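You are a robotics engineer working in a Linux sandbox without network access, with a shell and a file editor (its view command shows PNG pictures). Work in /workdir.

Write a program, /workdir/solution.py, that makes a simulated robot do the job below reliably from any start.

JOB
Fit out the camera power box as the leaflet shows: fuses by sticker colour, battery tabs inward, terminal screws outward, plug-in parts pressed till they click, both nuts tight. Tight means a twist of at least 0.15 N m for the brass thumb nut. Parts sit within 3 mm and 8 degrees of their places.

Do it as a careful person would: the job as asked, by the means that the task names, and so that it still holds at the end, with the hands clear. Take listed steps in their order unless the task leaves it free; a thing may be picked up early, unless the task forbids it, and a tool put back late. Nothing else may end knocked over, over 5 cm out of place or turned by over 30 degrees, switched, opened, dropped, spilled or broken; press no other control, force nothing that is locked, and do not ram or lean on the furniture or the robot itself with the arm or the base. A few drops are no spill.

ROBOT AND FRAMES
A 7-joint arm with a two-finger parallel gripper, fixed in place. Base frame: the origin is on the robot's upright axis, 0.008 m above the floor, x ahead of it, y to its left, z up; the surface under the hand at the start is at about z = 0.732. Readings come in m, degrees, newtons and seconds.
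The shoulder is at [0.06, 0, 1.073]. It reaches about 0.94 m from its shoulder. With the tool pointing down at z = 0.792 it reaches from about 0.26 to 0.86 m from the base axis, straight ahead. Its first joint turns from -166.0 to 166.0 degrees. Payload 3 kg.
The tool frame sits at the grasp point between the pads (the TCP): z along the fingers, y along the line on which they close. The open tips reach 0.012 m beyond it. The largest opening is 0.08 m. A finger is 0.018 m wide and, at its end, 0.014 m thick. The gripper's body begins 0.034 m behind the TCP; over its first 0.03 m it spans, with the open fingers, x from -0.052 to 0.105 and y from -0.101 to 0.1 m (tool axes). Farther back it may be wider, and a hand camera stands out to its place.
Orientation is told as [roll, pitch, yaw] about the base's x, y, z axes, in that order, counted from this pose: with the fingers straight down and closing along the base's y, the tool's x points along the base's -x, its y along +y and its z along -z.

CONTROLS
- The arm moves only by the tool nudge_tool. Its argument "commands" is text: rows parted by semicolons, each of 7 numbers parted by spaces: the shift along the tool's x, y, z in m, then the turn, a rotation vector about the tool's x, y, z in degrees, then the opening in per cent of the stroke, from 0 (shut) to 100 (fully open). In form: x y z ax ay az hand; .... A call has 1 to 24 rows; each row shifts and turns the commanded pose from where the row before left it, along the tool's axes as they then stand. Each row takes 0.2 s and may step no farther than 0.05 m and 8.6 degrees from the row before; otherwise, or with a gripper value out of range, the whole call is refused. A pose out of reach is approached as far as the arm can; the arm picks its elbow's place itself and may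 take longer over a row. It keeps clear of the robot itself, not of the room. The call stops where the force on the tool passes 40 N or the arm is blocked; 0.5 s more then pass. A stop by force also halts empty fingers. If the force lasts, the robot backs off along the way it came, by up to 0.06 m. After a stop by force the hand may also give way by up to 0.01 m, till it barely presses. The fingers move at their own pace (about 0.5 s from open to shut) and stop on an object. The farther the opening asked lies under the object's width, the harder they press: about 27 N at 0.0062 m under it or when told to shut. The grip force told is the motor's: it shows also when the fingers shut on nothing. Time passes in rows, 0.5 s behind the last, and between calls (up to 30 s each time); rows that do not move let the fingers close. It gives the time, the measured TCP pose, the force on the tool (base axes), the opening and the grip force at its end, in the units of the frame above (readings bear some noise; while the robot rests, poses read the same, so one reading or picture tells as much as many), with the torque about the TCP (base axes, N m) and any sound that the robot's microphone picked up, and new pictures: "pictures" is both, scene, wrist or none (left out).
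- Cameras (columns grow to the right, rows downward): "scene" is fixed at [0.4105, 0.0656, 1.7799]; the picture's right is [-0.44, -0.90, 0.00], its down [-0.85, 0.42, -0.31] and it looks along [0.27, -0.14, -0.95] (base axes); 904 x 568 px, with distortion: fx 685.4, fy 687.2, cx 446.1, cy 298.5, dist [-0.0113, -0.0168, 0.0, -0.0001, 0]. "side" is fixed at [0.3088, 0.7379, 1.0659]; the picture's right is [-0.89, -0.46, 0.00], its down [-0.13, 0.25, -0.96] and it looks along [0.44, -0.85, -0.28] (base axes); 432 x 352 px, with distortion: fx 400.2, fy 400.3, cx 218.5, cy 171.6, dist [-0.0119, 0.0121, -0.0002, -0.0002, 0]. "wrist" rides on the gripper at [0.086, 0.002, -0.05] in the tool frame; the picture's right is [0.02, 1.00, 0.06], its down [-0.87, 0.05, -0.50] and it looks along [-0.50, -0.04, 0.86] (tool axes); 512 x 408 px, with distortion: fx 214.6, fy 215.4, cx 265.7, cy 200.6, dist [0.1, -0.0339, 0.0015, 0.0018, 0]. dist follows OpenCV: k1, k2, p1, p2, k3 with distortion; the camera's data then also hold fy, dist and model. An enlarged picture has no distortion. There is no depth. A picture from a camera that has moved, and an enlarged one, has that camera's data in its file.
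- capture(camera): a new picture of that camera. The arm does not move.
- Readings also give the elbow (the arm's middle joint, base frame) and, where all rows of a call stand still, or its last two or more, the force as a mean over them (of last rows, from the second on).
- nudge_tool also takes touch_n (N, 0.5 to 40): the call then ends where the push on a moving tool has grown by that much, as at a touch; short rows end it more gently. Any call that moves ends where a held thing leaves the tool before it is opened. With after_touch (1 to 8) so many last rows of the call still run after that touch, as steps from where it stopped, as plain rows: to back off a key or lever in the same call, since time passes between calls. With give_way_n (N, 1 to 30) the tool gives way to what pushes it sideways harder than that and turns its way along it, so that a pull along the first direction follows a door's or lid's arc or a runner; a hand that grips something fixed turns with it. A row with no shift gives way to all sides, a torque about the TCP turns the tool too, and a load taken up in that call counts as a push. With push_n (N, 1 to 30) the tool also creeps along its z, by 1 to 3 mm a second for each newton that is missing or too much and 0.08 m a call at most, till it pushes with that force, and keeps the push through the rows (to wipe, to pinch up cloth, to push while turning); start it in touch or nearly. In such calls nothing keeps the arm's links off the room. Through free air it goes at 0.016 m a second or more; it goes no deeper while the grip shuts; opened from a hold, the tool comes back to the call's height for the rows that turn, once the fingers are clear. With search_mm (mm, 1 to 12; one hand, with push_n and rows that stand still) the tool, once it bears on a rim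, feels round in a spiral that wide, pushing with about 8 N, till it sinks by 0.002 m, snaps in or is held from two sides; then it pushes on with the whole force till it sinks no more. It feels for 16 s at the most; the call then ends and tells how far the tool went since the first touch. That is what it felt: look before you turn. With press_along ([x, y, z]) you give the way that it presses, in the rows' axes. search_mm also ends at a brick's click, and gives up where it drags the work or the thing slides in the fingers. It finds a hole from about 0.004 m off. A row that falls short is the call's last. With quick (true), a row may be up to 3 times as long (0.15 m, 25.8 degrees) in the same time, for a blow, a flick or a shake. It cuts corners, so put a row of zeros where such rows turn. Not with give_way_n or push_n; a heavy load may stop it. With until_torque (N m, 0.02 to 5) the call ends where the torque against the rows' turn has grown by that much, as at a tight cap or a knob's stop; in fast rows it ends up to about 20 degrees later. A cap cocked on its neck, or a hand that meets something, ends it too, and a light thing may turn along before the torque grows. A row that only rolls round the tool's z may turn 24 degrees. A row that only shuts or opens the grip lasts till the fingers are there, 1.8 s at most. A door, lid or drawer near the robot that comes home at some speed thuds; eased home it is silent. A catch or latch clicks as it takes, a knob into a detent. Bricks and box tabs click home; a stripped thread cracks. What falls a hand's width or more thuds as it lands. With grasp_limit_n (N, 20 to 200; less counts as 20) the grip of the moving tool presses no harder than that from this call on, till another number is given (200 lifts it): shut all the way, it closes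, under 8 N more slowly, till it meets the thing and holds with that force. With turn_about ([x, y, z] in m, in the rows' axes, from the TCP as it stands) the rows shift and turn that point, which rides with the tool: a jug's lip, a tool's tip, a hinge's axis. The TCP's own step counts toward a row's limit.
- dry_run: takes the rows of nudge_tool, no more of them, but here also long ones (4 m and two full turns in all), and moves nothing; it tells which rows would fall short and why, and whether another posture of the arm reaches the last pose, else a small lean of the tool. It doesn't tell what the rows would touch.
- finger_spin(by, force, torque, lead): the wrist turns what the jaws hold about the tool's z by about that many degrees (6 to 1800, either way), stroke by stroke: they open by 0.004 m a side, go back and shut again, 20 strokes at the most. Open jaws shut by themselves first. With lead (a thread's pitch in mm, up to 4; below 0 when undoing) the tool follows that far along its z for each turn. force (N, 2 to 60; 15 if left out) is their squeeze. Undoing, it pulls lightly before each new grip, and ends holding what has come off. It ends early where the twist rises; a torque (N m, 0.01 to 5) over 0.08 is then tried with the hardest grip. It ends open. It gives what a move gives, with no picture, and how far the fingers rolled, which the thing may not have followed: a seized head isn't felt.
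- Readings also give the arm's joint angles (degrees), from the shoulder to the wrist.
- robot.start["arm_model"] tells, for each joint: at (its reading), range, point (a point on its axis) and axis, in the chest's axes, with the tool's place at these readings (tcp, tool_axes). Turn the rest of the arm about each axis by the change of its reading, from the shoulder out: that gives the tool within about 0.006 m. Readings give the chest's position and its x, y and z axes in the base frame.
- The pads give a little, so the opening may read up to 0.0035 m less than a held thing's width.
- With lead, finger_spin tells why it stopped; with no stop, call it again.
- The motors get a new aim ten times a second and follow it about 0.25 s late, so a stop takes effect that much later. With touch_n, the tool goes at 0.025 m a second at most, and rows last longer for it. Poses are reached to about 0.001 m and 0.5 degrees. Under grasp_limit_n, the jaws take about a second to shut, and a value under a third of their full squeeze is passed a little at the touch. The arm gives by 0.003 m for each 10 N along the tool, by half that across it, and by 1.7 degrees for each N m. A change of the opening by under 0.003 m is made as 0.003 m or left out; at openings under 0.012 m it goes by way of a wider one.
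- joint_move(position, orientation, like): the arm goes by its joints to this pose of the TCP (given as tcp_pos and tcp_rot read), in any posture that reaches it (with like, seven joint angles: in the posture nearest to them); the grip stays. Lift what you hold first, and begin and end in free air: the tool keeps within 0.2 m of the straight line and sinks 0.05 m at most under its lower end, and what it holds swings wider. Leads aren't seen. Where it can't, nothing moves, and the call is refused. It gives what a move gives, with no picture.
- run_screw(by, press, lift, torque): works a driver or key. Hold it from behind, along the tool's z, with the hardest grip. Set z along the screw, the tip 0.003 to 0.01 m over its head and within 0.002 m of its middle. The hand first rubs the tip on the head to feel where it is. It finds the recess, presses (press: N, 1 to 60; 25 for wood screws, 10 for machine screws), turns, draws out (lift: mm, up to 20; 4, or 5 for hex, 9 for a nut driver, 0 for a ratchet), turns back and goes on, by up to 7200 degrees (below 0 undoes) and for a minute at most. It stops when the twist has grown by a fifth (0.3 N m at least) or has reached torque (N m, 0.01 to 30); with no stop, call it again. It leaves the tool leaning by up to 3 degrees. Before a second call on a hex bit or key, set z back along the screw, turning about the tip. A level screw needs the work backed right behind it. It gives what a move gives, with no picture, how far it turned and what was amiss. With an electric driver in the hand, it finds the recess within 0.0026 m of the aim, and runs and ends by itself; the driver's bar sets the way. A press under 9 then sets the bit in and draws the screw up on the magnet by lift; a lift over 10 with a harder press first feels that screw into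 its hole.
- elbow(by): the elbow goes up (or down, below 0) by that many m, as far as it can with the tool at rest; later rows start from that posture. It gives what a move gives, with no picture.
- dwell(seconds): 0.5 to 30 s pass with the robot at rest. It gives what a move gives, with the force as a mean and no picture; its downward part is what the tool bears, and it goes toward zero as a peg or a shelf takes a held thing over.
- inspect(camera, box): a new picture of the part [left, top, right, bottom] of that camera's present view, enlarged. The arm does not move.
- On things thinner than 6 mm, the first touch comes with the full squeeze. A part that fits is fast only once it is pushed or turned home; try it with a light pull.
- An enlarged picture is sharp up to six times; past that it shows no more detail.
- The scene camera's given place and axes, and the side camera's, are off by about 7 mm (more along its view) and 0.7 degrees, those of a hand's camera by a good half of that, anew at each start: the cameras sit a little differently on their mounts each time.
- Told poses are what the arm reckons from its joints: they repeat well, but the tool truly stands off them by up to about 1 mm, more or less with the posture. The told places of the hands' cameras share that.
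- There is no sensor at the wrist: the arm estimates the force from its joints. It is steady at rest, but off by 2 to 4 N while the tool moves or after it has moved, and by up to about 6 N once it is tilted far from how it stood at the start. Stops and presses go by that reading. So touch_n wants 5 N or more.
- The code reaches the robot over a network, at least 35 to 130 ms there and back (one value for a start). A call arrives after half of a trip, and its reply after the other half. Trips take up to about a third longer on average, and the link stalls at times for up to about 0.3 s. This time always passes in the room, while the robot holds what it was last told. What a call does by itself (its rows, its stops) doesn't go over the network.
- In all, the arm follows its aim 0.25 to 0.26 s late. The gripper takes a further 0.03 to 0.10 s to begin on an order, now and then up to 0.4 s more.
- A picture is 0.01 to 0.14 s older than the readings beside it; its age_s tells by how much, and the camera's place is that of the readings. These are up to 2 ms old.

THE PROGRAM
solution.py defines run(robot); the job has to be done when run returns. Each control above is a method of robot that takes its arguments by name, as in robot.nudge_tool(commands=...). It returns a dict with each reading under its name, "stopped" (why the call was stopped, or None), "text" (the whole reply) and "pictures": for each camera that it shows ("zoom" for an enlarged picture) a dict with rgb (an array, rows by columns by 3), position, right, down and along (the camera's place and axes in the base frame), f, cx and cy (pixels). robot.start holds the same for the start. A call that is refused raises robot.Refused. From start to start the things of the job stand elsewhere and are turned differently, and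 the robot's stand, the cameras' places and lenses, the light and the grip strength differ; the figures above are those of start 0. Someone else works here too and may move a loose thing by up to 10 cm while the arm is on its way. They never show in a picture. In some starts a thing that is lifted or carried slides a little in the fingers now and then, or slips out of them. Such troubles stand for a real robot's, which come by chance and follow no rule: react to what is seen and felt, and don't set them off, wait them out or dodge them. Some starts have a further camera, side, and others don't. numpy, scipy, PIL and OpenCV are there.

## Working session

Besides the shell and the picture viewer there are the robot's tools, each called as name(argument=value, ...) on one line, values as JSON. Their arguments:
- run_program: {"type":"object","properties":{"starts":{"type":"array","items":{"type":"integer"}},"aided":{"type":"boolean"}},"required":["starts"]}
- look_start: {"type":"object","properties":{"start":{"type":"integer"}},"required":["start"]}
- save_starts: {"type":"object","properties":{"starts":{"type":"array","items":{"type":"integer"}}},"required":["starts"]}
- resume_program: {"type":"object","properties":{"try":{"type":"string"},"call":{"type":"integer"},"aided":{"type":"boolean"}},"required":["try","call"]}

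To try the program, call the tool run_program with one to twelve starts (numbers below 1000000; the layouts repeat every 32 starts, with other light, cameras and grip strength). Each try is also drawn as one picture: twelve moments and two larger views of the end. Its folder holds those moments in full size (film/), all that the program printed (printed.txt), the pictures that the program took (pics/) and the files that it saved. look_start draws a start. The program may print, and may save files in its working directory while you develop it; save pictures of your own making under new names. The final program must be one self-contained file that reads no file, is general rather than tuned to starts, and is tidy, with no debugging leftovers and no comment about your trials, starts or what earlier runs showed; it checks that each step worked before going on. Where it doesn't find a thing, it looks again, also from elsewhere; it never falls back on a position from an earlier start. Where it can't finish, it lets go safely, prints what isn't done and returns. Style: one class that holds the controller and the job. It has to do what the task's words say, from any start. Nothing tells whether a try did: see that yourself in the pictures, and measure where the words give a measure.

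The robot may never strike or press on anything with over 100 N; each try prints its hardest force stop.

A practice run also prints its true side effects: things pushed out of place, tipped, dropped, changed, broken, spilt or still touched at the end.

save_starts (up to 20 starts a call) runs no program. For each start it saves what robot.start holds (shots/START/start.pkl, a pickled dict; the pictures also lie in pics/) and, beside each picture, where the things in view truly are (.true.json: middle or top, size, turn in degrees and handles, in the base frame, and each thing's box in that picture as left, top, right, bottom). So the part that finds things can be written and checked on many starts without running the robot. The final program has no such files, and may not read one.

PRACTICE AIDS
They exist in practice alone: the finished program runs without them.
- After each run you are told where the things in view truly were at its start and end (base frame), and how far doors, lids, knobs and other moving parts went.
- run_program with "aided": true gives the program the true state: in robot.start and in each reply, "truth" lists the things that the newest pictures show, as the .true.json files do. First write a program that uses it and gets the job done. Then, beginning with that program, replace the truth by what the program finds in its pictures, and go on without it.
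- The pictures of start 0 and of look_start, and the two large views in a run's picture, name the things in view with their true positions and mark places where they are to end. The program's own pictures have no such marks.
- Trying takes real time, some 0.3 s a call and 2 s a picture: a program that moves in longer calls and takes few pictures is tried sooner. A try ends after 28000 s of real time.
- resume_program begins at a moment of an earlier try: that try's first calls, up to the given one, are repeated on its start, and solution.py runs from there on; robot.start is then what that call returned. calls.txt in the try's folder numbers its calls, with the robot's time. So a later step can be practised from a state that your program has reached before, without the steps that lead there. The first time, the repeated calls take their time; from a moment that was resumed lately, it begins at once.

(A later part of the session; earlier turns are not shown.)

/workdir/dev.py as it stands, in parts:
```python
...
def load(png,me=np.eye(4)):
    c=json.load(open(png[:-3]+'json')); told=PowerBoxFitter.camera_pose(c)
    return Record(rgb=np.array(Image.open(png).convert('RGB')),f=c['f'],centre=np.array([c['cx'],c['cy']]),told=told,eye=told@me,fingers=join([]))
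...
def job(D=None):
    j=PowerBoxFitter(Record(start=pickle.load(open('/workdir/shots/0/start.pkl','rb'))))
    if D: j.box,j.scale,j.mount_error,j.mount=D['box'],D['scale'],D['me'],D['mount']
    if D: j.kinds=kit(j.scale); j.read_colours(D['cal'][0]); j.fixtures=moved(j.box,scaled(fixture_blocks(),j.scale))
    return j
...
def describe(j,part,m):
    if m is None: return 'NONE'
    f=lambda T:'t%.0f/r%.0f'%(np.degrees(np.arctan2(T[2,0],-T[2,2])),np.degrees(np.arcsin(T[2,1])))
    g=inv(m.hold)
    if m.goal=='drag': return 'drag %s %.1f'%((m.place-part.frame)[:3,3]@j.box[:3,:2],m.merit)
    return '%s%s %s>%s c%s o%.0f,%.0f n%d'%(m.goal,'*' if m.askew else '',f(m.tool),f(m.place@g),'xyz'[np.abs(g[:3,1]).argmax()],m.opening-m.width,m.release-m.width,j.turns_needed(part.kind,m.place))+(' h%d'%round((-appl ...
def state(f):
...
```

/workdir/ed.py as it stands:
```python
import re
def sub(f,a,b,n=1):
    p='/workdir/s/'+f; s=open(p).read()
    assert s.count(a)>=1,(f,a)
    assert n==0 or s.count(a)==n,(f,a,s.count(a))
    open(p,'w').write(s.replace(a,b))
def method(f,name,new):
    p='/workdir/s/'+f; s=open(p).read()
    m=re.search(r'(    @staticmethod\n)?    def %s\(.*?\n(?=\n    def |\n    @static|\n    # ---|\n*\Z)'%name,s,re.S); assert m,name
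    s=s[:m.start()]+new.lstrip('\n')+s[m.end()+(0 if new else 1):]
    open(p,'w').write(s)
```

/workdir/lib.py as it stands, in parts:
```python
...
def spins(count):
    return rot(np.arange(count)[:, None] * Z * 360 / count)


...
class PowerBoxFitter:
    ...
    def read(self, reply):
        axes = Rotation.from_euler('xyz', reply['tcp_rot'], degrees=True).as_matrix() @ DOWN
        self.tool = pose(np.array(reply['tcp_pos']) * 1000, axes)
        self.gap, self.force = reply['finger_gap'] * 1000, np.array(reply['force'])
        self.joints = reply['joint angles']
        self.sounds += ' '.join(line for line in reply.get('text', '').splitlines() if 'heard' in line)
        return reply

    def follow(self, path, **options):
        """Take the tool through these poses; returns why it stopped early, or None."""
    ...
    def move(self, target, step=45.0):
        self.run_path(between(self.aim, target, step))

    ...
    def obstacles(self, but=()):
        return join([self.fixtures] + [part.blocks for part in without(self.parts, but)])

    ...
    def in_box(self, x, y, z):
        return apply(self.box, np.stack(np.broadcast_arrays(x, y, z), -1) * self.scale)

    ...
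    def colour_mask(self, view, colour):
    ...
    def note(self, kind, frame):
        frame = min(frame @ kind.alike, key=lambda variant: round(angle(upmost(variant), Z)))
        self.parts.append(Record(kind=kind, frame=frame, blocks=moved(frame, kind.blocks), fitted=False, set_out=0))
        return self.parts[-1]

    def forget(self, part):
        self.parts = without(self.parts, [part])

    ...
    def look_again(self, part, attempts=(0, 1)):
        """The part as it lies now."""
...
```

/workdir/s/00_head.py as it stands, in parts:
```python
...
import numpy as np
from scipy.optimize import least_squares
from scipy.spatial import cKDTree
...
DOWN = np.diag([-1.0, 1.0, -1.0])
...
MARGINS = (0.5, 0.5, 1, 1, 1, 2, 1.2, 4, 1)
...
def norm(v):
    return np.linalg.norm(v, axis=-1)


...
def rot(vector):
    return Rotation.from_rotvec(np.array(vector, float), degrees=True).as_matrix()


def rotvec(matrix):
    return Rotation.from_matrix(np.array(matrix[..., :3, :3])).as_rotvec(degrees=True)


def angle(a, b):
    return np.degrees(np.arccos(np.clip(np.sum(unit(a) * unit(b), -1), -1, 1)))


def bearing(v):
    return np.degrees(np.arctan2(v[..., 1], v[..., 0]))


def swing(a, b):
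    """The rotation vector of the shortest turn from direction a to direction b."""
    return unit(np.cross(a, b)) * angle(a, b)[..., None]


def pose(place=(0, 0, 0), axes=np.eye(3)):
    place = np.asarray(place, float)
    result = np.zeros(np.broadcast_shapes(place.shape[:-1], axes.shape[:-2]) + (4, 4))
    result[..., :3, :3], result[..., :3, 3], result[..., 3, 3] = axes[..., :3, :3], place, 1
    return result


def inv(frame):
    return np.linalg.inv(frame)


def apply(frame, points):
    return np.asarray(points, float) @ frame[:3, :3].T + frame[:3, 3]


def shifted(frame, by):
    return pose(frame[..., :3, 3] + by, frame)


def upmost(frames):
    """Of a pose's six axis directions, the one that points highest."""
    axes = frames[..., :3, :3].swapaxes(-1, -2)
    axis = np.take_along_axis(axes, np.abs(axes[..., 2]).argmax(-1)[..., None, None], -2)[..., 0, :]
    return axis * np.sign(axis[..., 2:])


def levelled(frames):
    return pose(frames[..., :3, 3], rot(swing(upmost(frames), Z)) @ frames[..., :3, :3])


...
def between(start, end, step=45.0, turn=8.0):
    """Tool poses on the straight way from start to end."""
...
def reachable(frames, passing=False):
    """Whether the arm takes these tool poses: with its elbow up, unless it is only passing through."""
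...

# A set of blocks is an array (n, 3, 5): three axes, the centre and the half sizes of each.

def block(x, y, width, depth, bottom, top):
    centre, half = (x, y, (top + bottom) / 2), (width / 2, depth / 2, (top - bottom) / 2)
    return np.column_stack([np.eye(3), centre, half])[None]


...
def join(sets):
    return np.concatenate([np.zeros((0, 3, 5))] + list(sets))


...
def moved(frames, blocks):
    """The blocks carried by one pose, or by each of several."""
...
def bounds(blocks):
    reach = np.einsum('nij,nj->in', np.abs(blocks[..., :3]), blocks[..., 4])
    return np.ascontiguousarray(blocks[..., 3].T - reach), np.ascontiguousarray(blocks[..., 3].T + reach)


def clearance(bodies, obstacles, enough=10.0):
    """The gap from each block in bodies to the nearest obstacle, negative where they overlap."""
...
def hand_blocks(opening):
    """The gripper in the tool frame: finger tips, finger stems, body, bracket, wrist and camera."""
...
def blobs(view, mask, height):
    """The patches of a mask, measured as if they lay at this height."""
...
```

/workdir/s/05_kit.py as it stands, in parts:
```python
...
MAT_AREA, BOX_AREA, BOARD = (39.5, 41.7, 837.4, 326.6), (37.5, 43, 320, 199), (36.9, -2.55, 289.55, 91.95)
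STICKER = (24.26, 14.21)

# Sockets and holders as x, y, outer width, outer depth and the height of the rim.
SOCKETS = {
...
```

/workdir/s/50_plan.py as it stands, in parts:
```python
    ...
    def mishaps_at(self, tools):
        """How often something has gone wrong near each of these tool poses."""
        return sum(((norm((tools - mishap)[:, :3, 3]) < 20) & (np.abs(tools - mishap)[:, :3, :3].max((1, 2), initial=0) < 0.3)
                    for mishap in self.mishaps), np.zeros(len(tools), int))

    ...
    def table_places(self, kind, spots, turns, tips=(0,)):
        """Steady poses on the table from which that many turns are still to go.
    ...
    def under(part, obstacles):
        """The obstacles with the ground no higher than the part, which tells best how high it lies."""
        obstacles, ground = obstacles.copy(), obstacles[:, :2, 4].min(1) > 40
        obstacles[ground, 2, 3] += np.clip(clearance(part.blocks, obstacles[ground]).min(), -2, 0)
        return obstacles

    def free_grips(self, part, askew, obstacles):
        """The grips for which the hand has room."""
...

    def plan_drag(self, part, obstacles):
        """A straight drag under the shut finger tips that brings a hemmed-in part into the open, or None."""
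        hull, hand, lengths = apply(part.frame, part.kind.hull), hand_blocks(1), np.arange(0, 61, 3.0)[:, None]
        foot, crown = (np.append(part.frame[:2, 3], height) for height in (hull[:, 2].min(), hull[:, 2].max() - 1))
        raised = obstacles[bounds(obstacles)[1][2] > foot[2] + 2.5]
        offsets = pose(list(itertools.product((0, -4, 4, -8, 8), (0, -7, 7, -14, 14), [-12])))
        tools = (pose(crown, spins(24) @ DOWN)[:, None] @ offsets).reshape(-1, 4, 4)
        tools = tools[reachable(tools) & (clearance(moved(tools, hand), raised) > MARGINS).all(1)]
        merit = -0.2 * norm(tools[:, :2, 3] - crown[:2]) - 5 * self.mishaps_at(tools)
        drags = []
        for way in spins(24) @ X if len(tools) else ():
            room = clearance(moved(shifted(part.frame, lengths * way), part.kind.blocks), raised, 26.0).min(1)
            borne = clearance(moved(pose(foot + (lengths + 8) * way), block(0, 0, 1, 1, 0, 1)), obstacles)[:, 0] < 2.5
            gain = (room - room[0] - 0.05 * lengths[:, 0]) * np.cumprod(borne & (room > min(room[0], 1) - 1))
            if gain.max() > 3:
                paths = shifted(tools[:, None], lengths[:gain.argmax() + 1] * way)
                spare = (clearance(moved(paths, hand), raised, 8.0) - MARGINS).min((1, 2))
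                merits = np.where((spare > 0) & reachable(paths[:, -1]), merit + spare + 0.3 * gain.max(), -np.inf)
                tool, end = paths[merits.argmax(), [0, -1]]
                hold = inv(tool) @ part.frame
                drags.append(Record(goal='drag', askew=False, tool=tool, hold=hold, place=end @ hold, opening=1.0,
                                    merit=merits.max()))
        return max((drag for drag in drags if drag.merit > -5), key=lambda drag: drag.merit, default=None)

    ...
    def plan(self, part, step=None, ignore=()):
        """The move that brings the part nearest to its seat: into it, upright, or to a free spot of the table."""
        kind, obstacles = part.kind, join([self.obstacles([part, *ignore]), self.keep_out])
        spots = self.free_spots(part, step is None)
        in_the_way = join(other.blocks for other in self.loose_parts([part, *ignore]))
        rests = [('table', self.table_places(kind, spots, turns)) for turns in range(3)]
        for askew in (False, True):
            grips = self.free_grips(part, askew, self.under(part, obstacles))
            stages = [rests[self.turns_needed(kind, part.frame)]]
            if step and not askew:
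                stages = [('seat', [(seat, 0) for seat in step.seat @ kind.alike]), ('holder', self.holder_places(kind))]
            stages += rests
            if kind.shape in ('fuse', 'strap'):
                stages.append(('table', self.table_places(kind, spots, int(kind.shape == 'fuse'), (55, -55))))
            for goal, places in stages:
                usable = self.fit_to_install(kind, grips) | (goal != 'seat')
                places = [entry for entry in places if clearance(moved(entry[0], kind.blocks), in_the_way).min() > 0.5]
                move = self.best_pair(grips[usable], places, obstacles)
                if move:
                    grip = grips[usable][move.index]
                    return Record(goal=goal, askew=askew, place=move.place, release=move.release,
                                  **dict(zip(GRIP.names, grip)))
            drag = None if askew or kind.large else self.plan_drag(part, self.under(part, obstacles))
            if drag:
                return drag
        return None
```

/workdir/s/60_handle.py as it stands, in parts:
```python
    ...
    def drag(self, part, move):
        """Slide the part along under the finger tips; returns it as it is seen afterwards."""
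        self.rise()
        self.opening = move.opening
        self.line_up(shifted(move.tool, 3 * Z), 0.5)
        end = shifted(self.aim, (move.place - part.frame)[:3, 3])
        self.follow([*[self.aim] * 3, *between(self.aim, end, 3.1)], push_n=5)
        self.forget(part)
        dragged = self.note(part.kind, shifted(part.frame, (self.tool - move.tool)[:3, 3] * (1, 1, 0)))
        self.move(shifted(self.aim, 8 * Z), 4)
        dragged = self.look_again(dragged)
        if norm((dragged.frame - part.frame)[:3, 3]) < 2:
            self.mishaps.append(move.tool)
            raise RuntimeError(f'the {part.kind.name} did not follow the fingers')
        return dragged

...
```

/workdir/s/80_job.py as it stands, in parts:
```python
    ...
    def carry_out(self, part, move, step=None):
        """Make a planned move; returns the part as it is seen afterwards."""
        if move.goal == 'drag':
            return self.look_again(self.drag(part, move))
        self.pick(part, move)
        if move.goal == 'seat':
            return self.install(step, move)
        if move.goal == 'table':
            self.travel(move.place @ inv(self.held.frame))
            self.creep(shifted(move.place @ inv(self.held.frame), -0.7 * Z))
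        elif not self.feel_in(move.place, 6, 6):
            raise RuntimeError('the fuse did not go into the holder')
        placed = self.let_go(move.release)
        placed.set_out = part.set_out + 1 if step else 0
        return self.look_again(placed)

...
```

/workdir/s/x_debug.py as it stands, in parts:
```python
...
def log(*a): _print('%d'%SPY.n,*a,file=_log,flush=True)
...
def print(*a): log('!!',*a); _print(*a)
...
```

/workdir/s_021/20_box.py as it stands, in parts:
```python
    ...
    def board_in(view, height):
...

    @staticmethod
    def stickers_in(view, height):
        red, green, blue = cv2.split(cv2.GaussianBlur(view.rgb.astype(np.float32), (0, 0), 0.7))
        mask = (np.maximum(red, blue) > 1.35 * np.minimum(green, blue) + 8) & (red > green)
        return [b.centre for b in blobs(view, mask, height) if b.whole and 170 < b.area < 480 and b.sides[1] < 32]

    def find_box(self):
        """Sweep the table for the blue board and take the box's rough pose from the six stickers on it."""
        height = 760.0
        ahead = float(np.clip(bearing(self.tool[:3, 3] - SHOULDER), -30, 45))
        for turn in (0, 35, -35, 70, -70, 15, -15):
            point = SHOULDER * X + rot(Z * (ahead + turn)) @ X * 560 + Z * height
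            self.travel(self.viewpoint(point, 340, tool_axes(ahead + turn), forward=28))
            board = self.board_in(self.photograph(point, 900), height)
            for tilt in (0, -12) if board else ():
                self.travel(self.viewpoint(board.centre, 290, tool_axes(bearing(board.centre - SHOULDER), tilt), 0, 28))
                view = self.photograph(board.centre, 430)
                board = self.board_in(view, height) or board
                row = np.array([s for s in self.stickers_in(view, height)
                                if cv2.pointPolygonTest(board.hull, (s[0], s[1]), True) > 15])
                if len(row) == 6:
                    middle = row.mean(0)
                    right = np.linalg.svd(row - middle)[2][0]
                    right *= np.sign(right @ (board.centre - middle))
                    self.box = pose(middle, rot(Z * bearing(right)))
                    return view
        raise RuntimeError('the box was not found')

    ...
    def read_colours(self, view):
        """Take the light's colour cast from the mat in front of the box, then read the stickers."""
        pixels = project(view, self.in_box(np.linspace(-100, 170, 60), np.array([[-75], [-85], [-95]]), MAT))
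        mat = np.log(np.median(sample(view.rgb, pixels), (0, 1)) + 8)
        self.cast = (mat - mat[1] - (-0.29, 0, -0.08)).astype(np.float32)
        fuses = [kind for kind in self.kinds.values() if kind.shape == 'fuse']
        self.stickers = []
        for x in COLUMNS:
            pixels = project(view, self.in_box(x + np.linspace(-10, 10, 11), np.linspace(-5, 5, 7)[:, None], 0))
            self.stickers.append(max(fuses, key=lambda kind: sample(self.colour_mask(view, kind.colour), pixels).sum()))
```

```bash
cd /workdir && python - <<'E'
from ed import *
method('20_box.py','stickers_in','''
    def stickers_in(self, view, height):
        mask = np.any([self.colour_mask(view, colour) for colour in ('amber', 'red', 'purple')], 0)
        return [b.centre for b in blobs(view, mask, height) if b.whole and 150 < b.area < 520 and b.sides[1] < 33]

    def note_cast(self, view):
        """Take the light's colour cast from the mat, which is the greenest large thing round the box."""
        logs = np.log(cv2.blur(view.rgb, (5, 5))[::4, ::4].reshape(-1, 3) + 8.0)
        greenest = np.argsort(logs @ (1, -2, 1))
        mat = np.median(logs[greenest[len(logs) // 20:len(logs) // 4]], 0)
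        self.cast = (mat - mat[1] - MAT_COLOUR).astype(np.float32)

    def sticker_row(self, view, board):
        """The two ends of the row of stickers on the board, or None."""
        found = np.array([s for s in self.stickers_in(view, board.centre[2])
                          if cv2.pointPolygonTest(board.hull, (s[0], s[1]), True) > 15])
        for first, last in itertools.combinations(found, 2):
            if np.sum(norm(np.linspace(first, last, 6)[:, None] - found).min(1) < 4) >= 5:
                return sorted((first, last), key=lambda end: -norm(end - board.centre))
        return None
''')
sub('20_box.py','for tilt in (0, -12) if board','for tilt in (0, -12, 10) if board')
s=open('s/20_box.py').read()
a=s.index("                row = np.array([s for"); b=s.index("                    return view")
s=s[:a]+'''                self.note_cast(view)
                ends = self.sticker_row(view, board)
                if ends and board.whole:
                    self.box = pose(np.mean(ends, 0), rot(Z * bearing(ends[1] - ends[0])))
'''+s[b:]
s=s.replace('''(-0.29, 0, -0.08)).astype(np.float32)
''','''MAT_COLOUR).astype(np.float32)
        vars(view).pop('masks', None)
''')
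open('s/20_box.py','w').write(s)
sub('05_kit.py','STICKER = (24.26, 14.21)\n','STICKER = (24.26, 14.21)\nMAT_COLOUR = (-0.29, 0, -0.08)\n')
E
cat > i7.py <<'E'
from dev import *
gains=[(1,1,1),(1.15,1,.85),(.85,1,1.15),(1,1.12,1),(1,.88,1),(.6,.6,.6),(1.4,1.4,1.4),(1.25,1,.75)]
for d in sorted(glob.glob('runs/02[14]_start*')):
    D=pickle.load(open(glob.glob(d+'/*_end.pkl')[0],'rb')); j=job(); out=[]
    for f in sorted(glob.glob(d+'/pics/0[0-5]?_zoom.png')):
        v=load(f); b=j.board_in(v,760.)
        if not(b and b.whole and v.f>250) : continue
        o=[]
        for g in gains:
            v=load(f); v.rgb=np.clip(v.rgb*np.array(g,float),0,255).astype(np.uint8); j.note_cast(v)
            if g==(1,1,1): c=j.cast-D['cast']
            b=j.board_in(v,760.); e=b and j.sticker_row(v,b); o.append(len(j.stickers_in(v,760.)) if e else 0)
        print(d[5:],f[-12:-9],c.round(2),D['cast'],o); break
E
python i7.py
```

```text
021_start1 005 [-0.01  0.   -0.  ] [ 0.06  0.   -0.01] [8, 8, 7, 8, 8, 7, 9, 8]
021_start10 004 [-0.  0.  0.] [ 0.05  0.   -0.07] [8, 8, 8, 8, 8, 8, 8, 0]
021_start13 007 [-0.    0.    0.01] [ 0.07  0.   -0.1 ] [11, 11, 11, 12, 12, 10, 12, 0]
021_start14 002 [0.02 0.   0.  ] [ 0.05  0.   -0.07] [0, 0, 0, 0, 0, 0, 0, 0]
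021_start15 025 [-0.    0.    0.02] [ 0.08  0.   -0.09] [9, 0, 9, 0, 9, 0, 8, 0]
021_start2 002 [0.03 0.   0.02] [ 0.07  0.   -0.1 ] [0, 0, 0, 0, 0, 0, 0, 0]
021_start3 004 [-0.01  0.   -0.01] [ 0.02  0.   -0.11] [8, 8, 8, 8, 8, 7, 8, 0]
021_start4 004 [-0.  0. -0.] [ 0.05  0.   -0.14] [7, 8, 7, 8, 8, 7, 8, 0]
021_start5 007 [-0.    0.   -0.01] [ 0.06  0.   -0.11] [7, 7, 7, 7, 7, 7, 7, 7]
021_start6 004 [0.   0.   0.01] [-0.04  0.   -0.14] [7, 7, 7, 7, 7, 7, 7, 7]
021_start8 004 [-0.01  0.    0.03] [ 0.11  0.   -0.17] [7, 7, 7, 7, 7, 7, 7, 0]
021_start9 004 [ 0.    0.   -0.01] [ 0.03  0.   -0.02] [7, 7, 7, 7, 7, 7, 8, 8]
024_start0 004 [0.01 0.   0.01] [ 0.02  0.   -0.09] [8, 8, 8, 8, 8, 7, 8, 0]
024_start11 009 [0. 0. 0.] [ 0.09  0.   -0.1 ] [7, 8, 8, 7, 7, 6, 7, 0]
024_start12 004 [ 0.06  0.   -0.09] [0. 0. 0.] [7, 7, 7, 7, 7, 7, 7, 0]
024_start34 004 [-0.02  0.   -0.  ] [ 0.09  0.   -0.01] [7, 7, 7, 8, 7, 7, 8, 0]
024_start35 002 [0.03 0.   0.03] [ 0.04  0.   -0.12] [8, 0, 8, 8, 0, 0, 0, 0]
024_start36 005 [-0.01  0.   -0.01] [ 0.04  0.   -0.16] [8, 8, 8, 8, 8, 8, 8, 0]
024_start37 007 [-0.01  0.   -0.  ] [ 0.05  0.   -0.09] [8, 7, 7, 7, 7, 7, 7, 0]
024_start7 002 [0.01 0.   0.01] [ 0.02  0.   -0.04] [11, 10, 11, 11, 11, 10, 11, 10]
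```

```bash
cd /workdir && python - <<'E'
from ed import *
sub('00_head.py','from scipy.optimize','from scipy import ndimage\nfrom scipy.optimize')
sub('00_head.py','''# A set of blocks is an array''','''def cheapest_way(cost, final, start):
    """The cells on the cheapest way through a 3-D grid, given the cost of entering each cell and of ending there."""
    steps = np.array(list(itertools.product((-1, 0, 1), repeat=3)))
    total = final
    for _ in range(max(cost.shape)):
        total = np.minimum(total, ndimage.grey_erosion(total + cost, structure=-norm(steps).reshape(3, 3, 3)))
    way = [start]
    while total[way[-1]] < final[way[-1]]:
        cells = np.clip(way[-1] + steps, 0, np.array(cost.shape) - 1)
        way.append(tuple(cells[np.argmin((total + cost)[tuple(cells.T)] + norm(steps))]))
    return tuple(np.transpose(way))


# A set of blocks is an array''')
method('50_plan.py','plan_drag','''
    def way_out(self, part, obstacles):
        """Level motions that slide a hemmed-in part, bit by bit, to where the fingers have room round it."""
        middle = part.frame[:3, 3]
        foot = np.append(middle[:2], apply(part.frame, part.kind.hull)[:, 2].min())
        raised = obstacles[bounds(obstacles)[1][2] > foot[2] + 2.5]
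        grid = np.stack(np.mgrid[-120:121:3, -120:121:3, -90:91:15], -1)
        motions = pose(middle + grid * (1, 1, 0), rot(grid[0, 0] * Z)) @ pose(-middle)
        start = tuple(np.array(grid.shape[:3]) // 2)
        room = clearance(moved(motions, part.blocks), raised, 6.0).min(-1)
        borne = clearance(moved(pose(foot + grid[:, :, :1] * (1, 1, 0)), block(0, 0, 1, 1, 0, 1)), obstacles)[..., 0] < 2.5
        cost = 4 * np.exp(-room.clip(-5) / 1.5) + 10 * ~ndimage.minimum_filter(borne, 5)
        cost[(room < min(room[start], 0) - 1) | ~borne] = np.inf
        final, grips = np.full(cost.shape, np.inf), self.grips(part, False)
        for axis in range(3):
            alike = grips[np.abs(grips['hold'][:, 1, axis]) > 0.9]
            for grip in alike[np.argsort(alike['merit'])[-1:]]:
                tools = motions[cost < np.inf] @ grip['tool']
                spare = clearance(moved(tools, hand_blocks(grip['width'])[:6]), raised, 8.0).min(1, initial=8)
                penalty = 4 * (8 - spare) + 50 * self.mishaps_at(tools) + 50 * (norm(tools[:, :2, 3]) > 830)
                final[cost < np.inf] = np.minimum(final[cost < np.inf], np.where(spare > 2.5, penalty, np.inf))
        return motions[cheapest_way(cost, final, start)]

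    def plan_drag(self, part, obstacles):
        """A drag under a finger tip that takes the part as far as it can on its way out, or None."""
        motions, hull = self.way_out(part, obstacles), apply(part.frame, part.kind.hull)
        top = hull[:, 2].max()
        crown = np.append(hull[hull[:, 2] > top - 3, :2].mean(0), top - 1)
        offsets = np.array(list(itertools.product((0, -4, 4, -8, 8), (0, -4, 4, -7, 7), [-12])))
        drags = []
        for opening in (1.0, 22.0, 45.0, 80.0) if len(motions) > 1 else ():
            tools = (pose(crown, spins(24) @ DOWN)[:, None] @ pose(offsets + Y * (opening / 2 + 7))).reshape(-1, 4, 4)
            merit = -0.4 * np.tile(norm(offsets[:, :2]), 24) - 0.02 * opening - 20 * self.mishaps_at(tools)
            spare = np.where(merit > -40, 4.0, 0)
            for count, motion in enumerate(motions):
                ends = motion @ tools[spare > 0]
                room = (clearance(moved(ends, hand_blocks(opening)), obstacles, 8.0) - MARGINS).min(1, initial=4)
                spare[spare > 0] = np.minimum(spare[spare > 0], room * reachable(ends))
                if count and spare.max() > 0:
                    best = np.argmax(np.where(spare > 0, merit + spare, -np.inf))
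                    drags.append(Record(goal='drag', askew=False, tool=tools[best], path=motions[:count + 1] @ tools[best],
                                        hold=inv(tools[best]) @ part.frame, place=motion @ part.frame, opening=opening,
                                        merit=merit[best] + spare[best] + count))
        return max(drags, key=lambda drag: drag.merit, default=None)
''')
sub('60_handle.py','''        end = shifted(self.aim, (move.place - part.frame)[:3, 3])
        self.follow([*[self.aim] * 3, *between(self.aim, end, 3.1)], push_n=5)
''','''        path = [self.aim] * 3
        for corner in shifted(move.path, Z * (self.aim - move.tool)[2, 3]):
            path += list(between(path[-1], corner, 4.5, 5.1))
        self.follow(path, push_n=5)
''')
sub('60_handle.py','shifted(part.frame, (self.tool - move.tool)[:3, 3] * (1, 1, 0))','self.tool @ move.hold')
sub('80_job.py','self.look_again(self.drag(part, move))','self.drag(part, move)')
s=open('dev.py').read().replace("'drag %s %.1f'%((m.place-part.frame)[:3,3]@j.box[:3,:2],m.merit)","'drag %s %.0f o%.0f'%(((m.place-part.frame)[:3,3]@j.box[:3,:2]).round(),rotvec(m.place@inv(part.frame))[2],m.opening)"); open('dev.py','w').write(s)
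E
cat > m1.py <<'E'
from dev import *
# Monte Carlo: drop a part at random, settle it, and run the planner to the seat
def settle(j,kind,xy,rng,obs):
    F=pose(j.in_box(*xy,90),Rotation.random(random_state=rng.integers(1e9)).as_matrix())
    if rng.random()<.6: F=levelled(F)
    near=obs[clearance(obs,moved(pose(j.in_box(*xy,0)),block(0,0,1,1,-50,100)),150.)<30+kind.half.max()*1.5]
    gap=lambda Fs:clearance(moved(Fs,kind.blocks),near,1.).min(1)
    Fs=shifted(F,-np.arange(0,130,.3)[:,None]*Z); F=Fs[np.argmax(gap(Fs)<0)-1]
    for it in range(60):
        s=(1.5 if it<45 else .4)*rng.random((150,1)); k=50/kind.half.max()
        Fs=pose(F[:3,3]+rng.normal(size=(150,3))*s*(.6,.6,1)-Z*s*.3,rot(rng.normal(size=(150,3))*s*k)@F[:3,:3])
        z=np.where(gap(Fs)>0,Fs[:,2,3]+.15*norm((Fs-F)[:,:2,3]),1e9)
        if z.min()<F[2,3]: F=Fs[z.argmin()]
    return flat(F,kind) if angle(upmost(F),Z)<4 else F
def flat(F,kind):
    G=levelled(F); return shifted(G,Z*(apply(F,kind.hull)[:,2].min()-apply(G,kind.hull)[:,2].min()))
def trial(seed,shape,where):
    rng=np.random.default_rng(seed); fs=[f for f in sorted(glob.glob('runs/021_*/*_end.pkl'))]
    j,D=state(fs[seed%len(fs)]); j.parts=[]
    i=rng.choice([i for i,s in enumerate(j.steps) if s.kind.shape==shape]); st=j.steps[i]; kind=st.kind
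    for k,s in enumerate(j.steps):
        s.done=k<i
        if s.done: j.note(s.kind,s.seat).fitted=True
    sx,sy,_=apply(inv(j.box),st.seat[:3,3])/j.scale
    xy={'table':(rng.uniform(-400,450),rng.uniform(-260,-70)),'left':(rng.uniform(-400,-125),rng.uniform(-100,80)),'box':(sx+rng.normal()*15,rng.uniform(-50,sy+10))}[where]
    p=j.note(kind,settle(j,kind,xy,rng,j.obstacles())); out=[]
    head='%d %s up%s'%(seed,(apply(inv(j.box),p.frame[:3,3])/j.scale).round(),p.frame[2,:3].round(1))
    for n in range(9):
        m=j.plan(p,st); out.append(describe(j,p,m))
        if m is None or m.goal=='seat': break
        j.forget(p); p=j.note(kind,flat(m.place,kind) if m.goal=='table' or m.goal=='drag' and len(m.path)>5 else m.place)
    return bool(m and m.goal=='seat'),head,out,j,p,st
if __name__=='__main__':
    for a in sys.argv[2:]:
        shape,where=a.split(':'); R=[]; t=time.time()
        for seed in range(int(sys.argv[1])):
            ok,head,out,*_=trial(seed,shape,where); R.append((ok,len(out),sum('drag' in o for o in out),sum('*' in o for o in out)))
            if not ok and sum(not r[0] for r in R)<9: print('  ',head,out[:2],len(out))
        print(a,np.mean(R,0),'%.0fs'%(time.time()-t),flush=True)
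E
export OMP_NUM_THREADS=1; python -c "import dev"; (timeout 560 python m1.py 30 fuse:left fuse:box > a.txt 2>&1 &  sleep 2; timeout 560 python m1.py 30 terminal:table nut:table relay:table terminal:box > b.txt 2>&1; wait); cat a.txt b.txt
```

```text
   3 [-240.  -83.   -8.] up[ 0.  0. -1.] ['table t35/r-0>t-0/r0 cx o8,8 n2', 'table t35/r0>t0/r0 cx o8,8 n2'] 9
   4 [-378.    9.   -5.] up[-1. -0. -0.] ['NONE'] 1
   13 [-328.  -86.   -4.] up[-1. -0.  0.] ['NONE'] 1
   15 [-388.    3.  -14.] up[-1. -0.  0.] ['drag [-17.  -0.] -15 o1', 'NONE'] 2
   18 [-377.   75.   -8.] up[ 0. -0. -1.] ['table t35/r0>t0/r-0 cx o8,8 n2', 'table t35/r0>t0/r-0 cx o8,8 n2'] 9
   20 [-254.  -26.   -8.] up[ 0.  0. -1.] ['table t-32/r0>t3/r-0 cx o8,8 n2', 'table t-32/r0>t3/r0 cx o8,8 n2'] 9
   22 [-220.  -18.   -4.] up[ 1. -0.  0.] ['NONE'] 1
   23 [-369.   18.   -8.] up[-0.  0. -1.] ['table t-0/r-0>t35/r0 cx o8,8 n2', 'table t-32/r-0>t3/r0 cx o8,8 n2'] 9
fuse:left [0.67 3.9  0.23 0.03] 167s
   3 [48. -9.  6.] up[ 0.  0. -1.] ['table t8/r-0>t-27/r-0 cx o8,8 n2', 'table t-32/r-0>t3/r0 cx o8,8 n2'] 9
   5 [ 53. -12.   9.] up[ 1. -0.  0.] ['drag [ 58. -13.] -15 o1', 'NONE'] 2
   6 [-20.   2.   7.] up[-0.6 -0.8  0.1] ['NONE'] 1
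   7 [ 72. -42.   6.] up[ 0.  0. -1.] ['table t-8/r0>t27/r-0 cx o8,8 n2', 'table t-32/r0>t3/r-0 cx o8,8 n2'] 9
   10 [54.  3.  7.] up[-0.6 -0.8  0.1] ['NONE'] 1
   13 [91.  0.  9.] up[-1.  0.  0.] ['drag [25. 32.] 15 o1', 'NONE'] 2
   15 [77.  9.  9.] up[-1.  0.  0.] ['drag [ 35. -29.] 60 o1', 'drag [ 0. -4.] 15 o1'] 3
   18 [99.  3.  6.] up[-0.  0. -1.] ['drag [17. 28.] -15 o1', 'table t0/r0>t35/r0 cx o4,8 n2'] 9
fuse:box [0.5  4.13 0.57 0.03] 178s
   0 [-171. -250.  -16.] up[-0. -0. -1.] ['table t0/r-0>t-0/r-0 cx o9,9 n2', 'table t0/r0>t0/r0 cx o8,8 n2'] 9
   16 [ -34. -241.  -16.] up[-0.  0. -1.] ['table t-0/r0>t-0/r-0 cy o8,8 n2', 'table t0/r0>t0/r0 cy o8,8 n2'] 9
   18 [ 210. -207.  -16.] up[-0.  0. -1.] ['table t-0/r0>t-0/r-0 cy o8,8 n2', 'table t0/r0>t0/r0 cy o8,8 n2'] 9
   23 [ 145. -236.  -16.] up[-0.  0. -1.] ['table t-0/r0>t-0/r-0 cy o8,8 n2', 'table t0/r0>t0/r0 cy o9,9 n2'] 9
terminal:table [0.87 3.53 0.   0.  ] 47s
nut:table [1.   2.57 0.   0.  ] 43s
relay:table [1.   2.13 0.   0.  ] 11s
   16 [ 12. -16.  16.] up[ 0.  0. -1.] ['table t-0/r0>t-0/r-0 cx o8,8 n2', 'table t0/r0>t0/r0 cy o8,8 n2'] 9
   26 [ 79. -26.  16.] up[-0.  0. -1.] ['table t-0/r0>t0/r0 cy o8,8 n2', 'table t0/r0>t0/r0 cy o8,8 n2'] 9
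   27 [-88. -43.   7.] up[ 0. -0. -1.] ['table t0/r0>t0/r-0 cx o8,8 n2', 'table t0/r0>t0/r0 cy o9,9 n2'] 9
terminal:box [0.9  3.77 0.17 0.  ] 47s
```

```bash
cd /workdir && python - <<'E'
from ed import *
sub('50_plan.py','(55, -55)','(55, -55, 68, -68)')
s=open('m1.py').read().replace("    G=levelled(F); return","    G=levelled(F)\n    if kind.shape=='fuse' and abs(F[2,1])>.3: G=pose(F[:3,3],rot(swing(F[:3,1]*np.sign(F[2,1]),Z))@F[:3,:3])\n    return"); open('m1.py','w').write(s)
E
cat > i1.py <<'E'
from m1 import *
ok,head,out,j,p,st=trial(0,'terminal','table')
obs=join([j.obstacles([p]),j.keep_out]); g=j.grips(p,False); fg=j.free_grips(p,False,obs)
t=lambda T:np.degrees(np.arctan2(T[:,2,0],-T[:,2,2])).round()
print(Counter(t(fg['tool']).astype(int).tolist()))
for s in (6,10):
    ok,head,out,j,p,st=trial(s,'fuse','box'); obs=j.under(p,join([j.obstacles([p]),j.keep_out]))
    w=j.way_out(p,obs); print(head,out,len(w),(inv(j.box)@p.frame)[:3,:3].round(1).tolist())
E
python i1.py
```

```text
Counter({0: 168, 8: 114, 16: 105, 24: 99, 35: 99, 50: 99, 48: 98, 52: 98, 45: 96, -8: 89, -16: 70, -24: 66, -32: 35, 55: 18, -36: 3})
6 [-20.   2.   7.] up[-0.6 -0.8  0.1] ['NONE'] 1 [[0.1, -0.0, 1.0], [-0.8, 0.6, 0.1], [-0.6, -0.8, 0.1]]
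10 [54.  3.  7.] up[-0.6 -0.8  0.1] ['NONE'] 1 [[0.1, -0.0, 1.0], [-0.8, 0.6, 0.1], [-0.6, -0.8, 0.1]]
```

```bash
cd /workdir && python - <<'E'
from ed import *
sub('50_plan.py','''        final, grips = np.full(cost.shape, np.inf), self.grips(part, False)
''','''        level = levelled(part.frame)
        lying = Record(kind=part.kind, frame=pose(foot - Z * (part.kind.hull @ level[2, :3]).min(), level))
        final, free, grips = np.full(cost.shape, np.inf), borne & (room > 3), self.grips(lying, False)
''')
sub('50_plan.py','[cost < np.inf]','[free]',3)
sub('50_plan.py','''            stages += rests
            if kind.shape in ('fuse', 'strap'):
                stages.append(('table', self.table_places(kind, spots, int(kind.shape == 'fuse'), (55, -55, 68, -68))))
''','''            stages += [*rests[:2], tipped, rests[2]]
''')
sub('50_plan.py','''        for askew in (False, True):
''','''        tips = (55, -55, 68, -68) if kind.shape in ('fuse', 'strap') else (12, -12, 22, -22)
        tipped = ('table', self.table_places(kind, spots[:1], int(kind.shape != 'strap'), tips))
        for askew in (False, True):
''')
E
export OMP_NUM_THREADS=1; python -c "import dev"; (timeout 570 python m1.py 30 fuse:left fuse:box > a.txt 2>&1 &  sleep 2; timeout 570 python m1.py 24 terminal:table battery:table supply:table strap:table nut:box relay:box battery:box supply:box strap:box > b.txt 2>&1; wait); cat a.txt b.txt
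```

```text
fuse:left [1.   2.97 0.2  0.07] 43s
   23 [-111.  -36.   -4.] up[-0.   0.3 -1. ] ['NONE'] 1
fuse:box [0.97 3.3  0.53 0.  ] 72s
terminal:table [1.   2.79 0.   0.  ] 23s
battery:table [1.   2.33 0.   0.  ] 10s
supply:table [1.   2.21 0.   0.04] 9s
   3 [-327. -215.  -14.] up[-0.  1. -0.] ['table t0/r0>t-0/r22 cz o8,8 n2', 'table t-0/r0>t-0/r22 cz o9,9 n2'] 9
   4 [ 402. -163.  -14.] up[-0. -1. -0.] ['table t-0/r0>t-0/r22 cz o8,8 n2', 'table t-0/r0>t-0/r22 cz o8,8 n2'] 9
   5 [ 284. -106.   58.] up[ 1. -0.  0.] ['table t-36/r-0>t-1/r0 cy o8,8 n1', 'table t-36/r-0>t-1/r0 cy o8,8 n1'] 9
   6 [  57. -195.   48.] up[-1. -0. -0.] ['table t-36/r0>t-1/r-0 cy o8,8 n1', 'table t-36/r0>t-1/r-0 cy o8,8 n1'] 9
   7 [131. -91.  -3.] up[-0.   0.9  0.4] ['table* t-0/r5>t-0/r22 cz o8,8 n2', 'table t0/r0>t-0/r22 cz o8,8 n2'] 9
   8 [-122.  -85.   13.] up[ 0.4 -0.9  0. ] ['table t-14/r-3>t54/r22 cz o8,8 n1', 'table t-36/r0>t-1/r0 cy o8,8 n1'] 9
   9 [ 341. -204.  -13.] up[0.  0.9 0.5] ['table t0/r29>t-0/r-22 cz o8,8 n2', 'table t0/r-0>t-0/r-22 cz o9,9 n2'] 9
   10 [ 415. -218.  -14.] up[ 0. -1.  0.] ['table t-0/r-0>t-0/r22 cz o9,9 n2', 'table t0/r0>t-0/r22 cz o8,8 n2'] 9
strap:table [0.33 6.42 0.   0.25] 72s
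   0 [179.  52.   0.] up[ 0.6 -0.  -0.8] ['NONE'] 1
   4 [177.  72.   1.] up[-1.  0.  0.] ['NONE'] 1
   10 [176.  58.   1.] up[-0.  -0.7  0.7] ['NONE'] 1
   16 [178.  75.   1.] up[-1.  0. -0.] ['NONE'] 1
   18 [179.  57.  -5.] up[ 0. -0. -1.] ['NONE'] 1
nut:box [0.79 2.62 0.04 0.12] 54s
relay:box [1.   2.46 0.   0.  ] 18s
battery:box [1.   2.46 0.   0.04] 15s
supply:box [1.   2.42 0.   0.04] 21s
   0 [104.  92. -48.] up[0.9 0.1 0.4] ['NONE'] 1
   3 [108.  14.  31.] up[ 0.3  1.  -0. ] ['table t-18/r1>t0/r22 cz o9,9 n2', 'table t0/r0>t-0/r22 cz o8,8 n2'] 9
   4 [87.  9. 19.] up[-0. -1.  0.] ['table t-0/r-0>t-0/r22 cz o8,8 n2', 'table t-0/r0>t-0/r22 cz o8,8 n2'] 9
   5 [128.   9.  72.] up[ 1.  -0.  -0.1] ['table t-41/r-0>t-1/r0 cy o8,8 n1', 'table t-36/r-0>t-1/r-0 cy o8,8 n1'] 9
   6 [93. 49. 72.] up[-1.  0. -0.] ['table t-36/r-0>t-1/r-0 cy o8,8 n1', 'table t-36/r0>t-1/r-0 cy o8,8 n1'] 9
   7 [104.  83.  52.] up[-0.   0.9  0.5] ['table* t-0/r10>t-0/r22 cz o8,8 n2', 'table t0/r0>t-0/r22 cz o8,8 n2'] 9
   8 [75. 11. 38.] up[ 0.2 -1.   0.1] ['table t-11/r3>t0/r-22 cz o8,8 n2', 'table t-0/r-0>t0/r-22 cz o8,8 n2'] 9
   10 [107. -23.  18.] up[ 0.1 -1.  -0.1] ['table t6/r6>t0/r22 cz o8,8 n2', 'table t-0/r0>t-0/r22 cz o8,8 n2'] 9
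strap:box [0.38 5.79 0.   0.12] 74s
```

```bash
cd /workdir && ls && cat mk && wc -l s/*.py
```

```text
a.txt
b.txt
dev.py
ed.py
f1.py
f10.py
f11.py
f12.py
f2.py
f3.py
f4.py
f5.py
f6.py
f7.py
f8.py
f9.py
fits.pkl
g1.py
g10.py
g11.py
g2.py
g3.py
g4.py
g5.py
g6.py
g7.py
g8.py
g9.py
geo.py
geo0.pkl
h1.py
h2.py
h3.py
h4.py
h5.py
h6.py
i1.py
i2.py
i3.py
i4.py
i5.py
i6.py
i7.py
last.py
lib.py
log.txt
m1.py
mk
old
pics
runs
s
s_021
sheet.py
shots
solution.py
src
start0
t.png
t2.png
v
#!/bin/bash
cd /workdir
if [ "$1" = final ]; then cat s/[0-9]*.py > solution.py; else cat s/[0-8]*.py s/x_debug.py $@ > solution.py; fi
python -c "import ast;ast.parse(open('solution.py').read())" && wc -l solution.py
   357 s/00_head.py
   153 s/05_kit.py
   188 s/10_control.py
   122 s/20_box.py
   138 s/30_parts.py
   111 s/40_search.py
   220 s/50_plan.py
   128 s/60_handle.py
   182 s/80_job.py
     3 s/99_tail.py
    93 s/x_debug.py
    53 s/x_gather.py
    17 s/x_hand.py
    13 s/x_spy.py
    21 s/x_t.py
  1799 total
```

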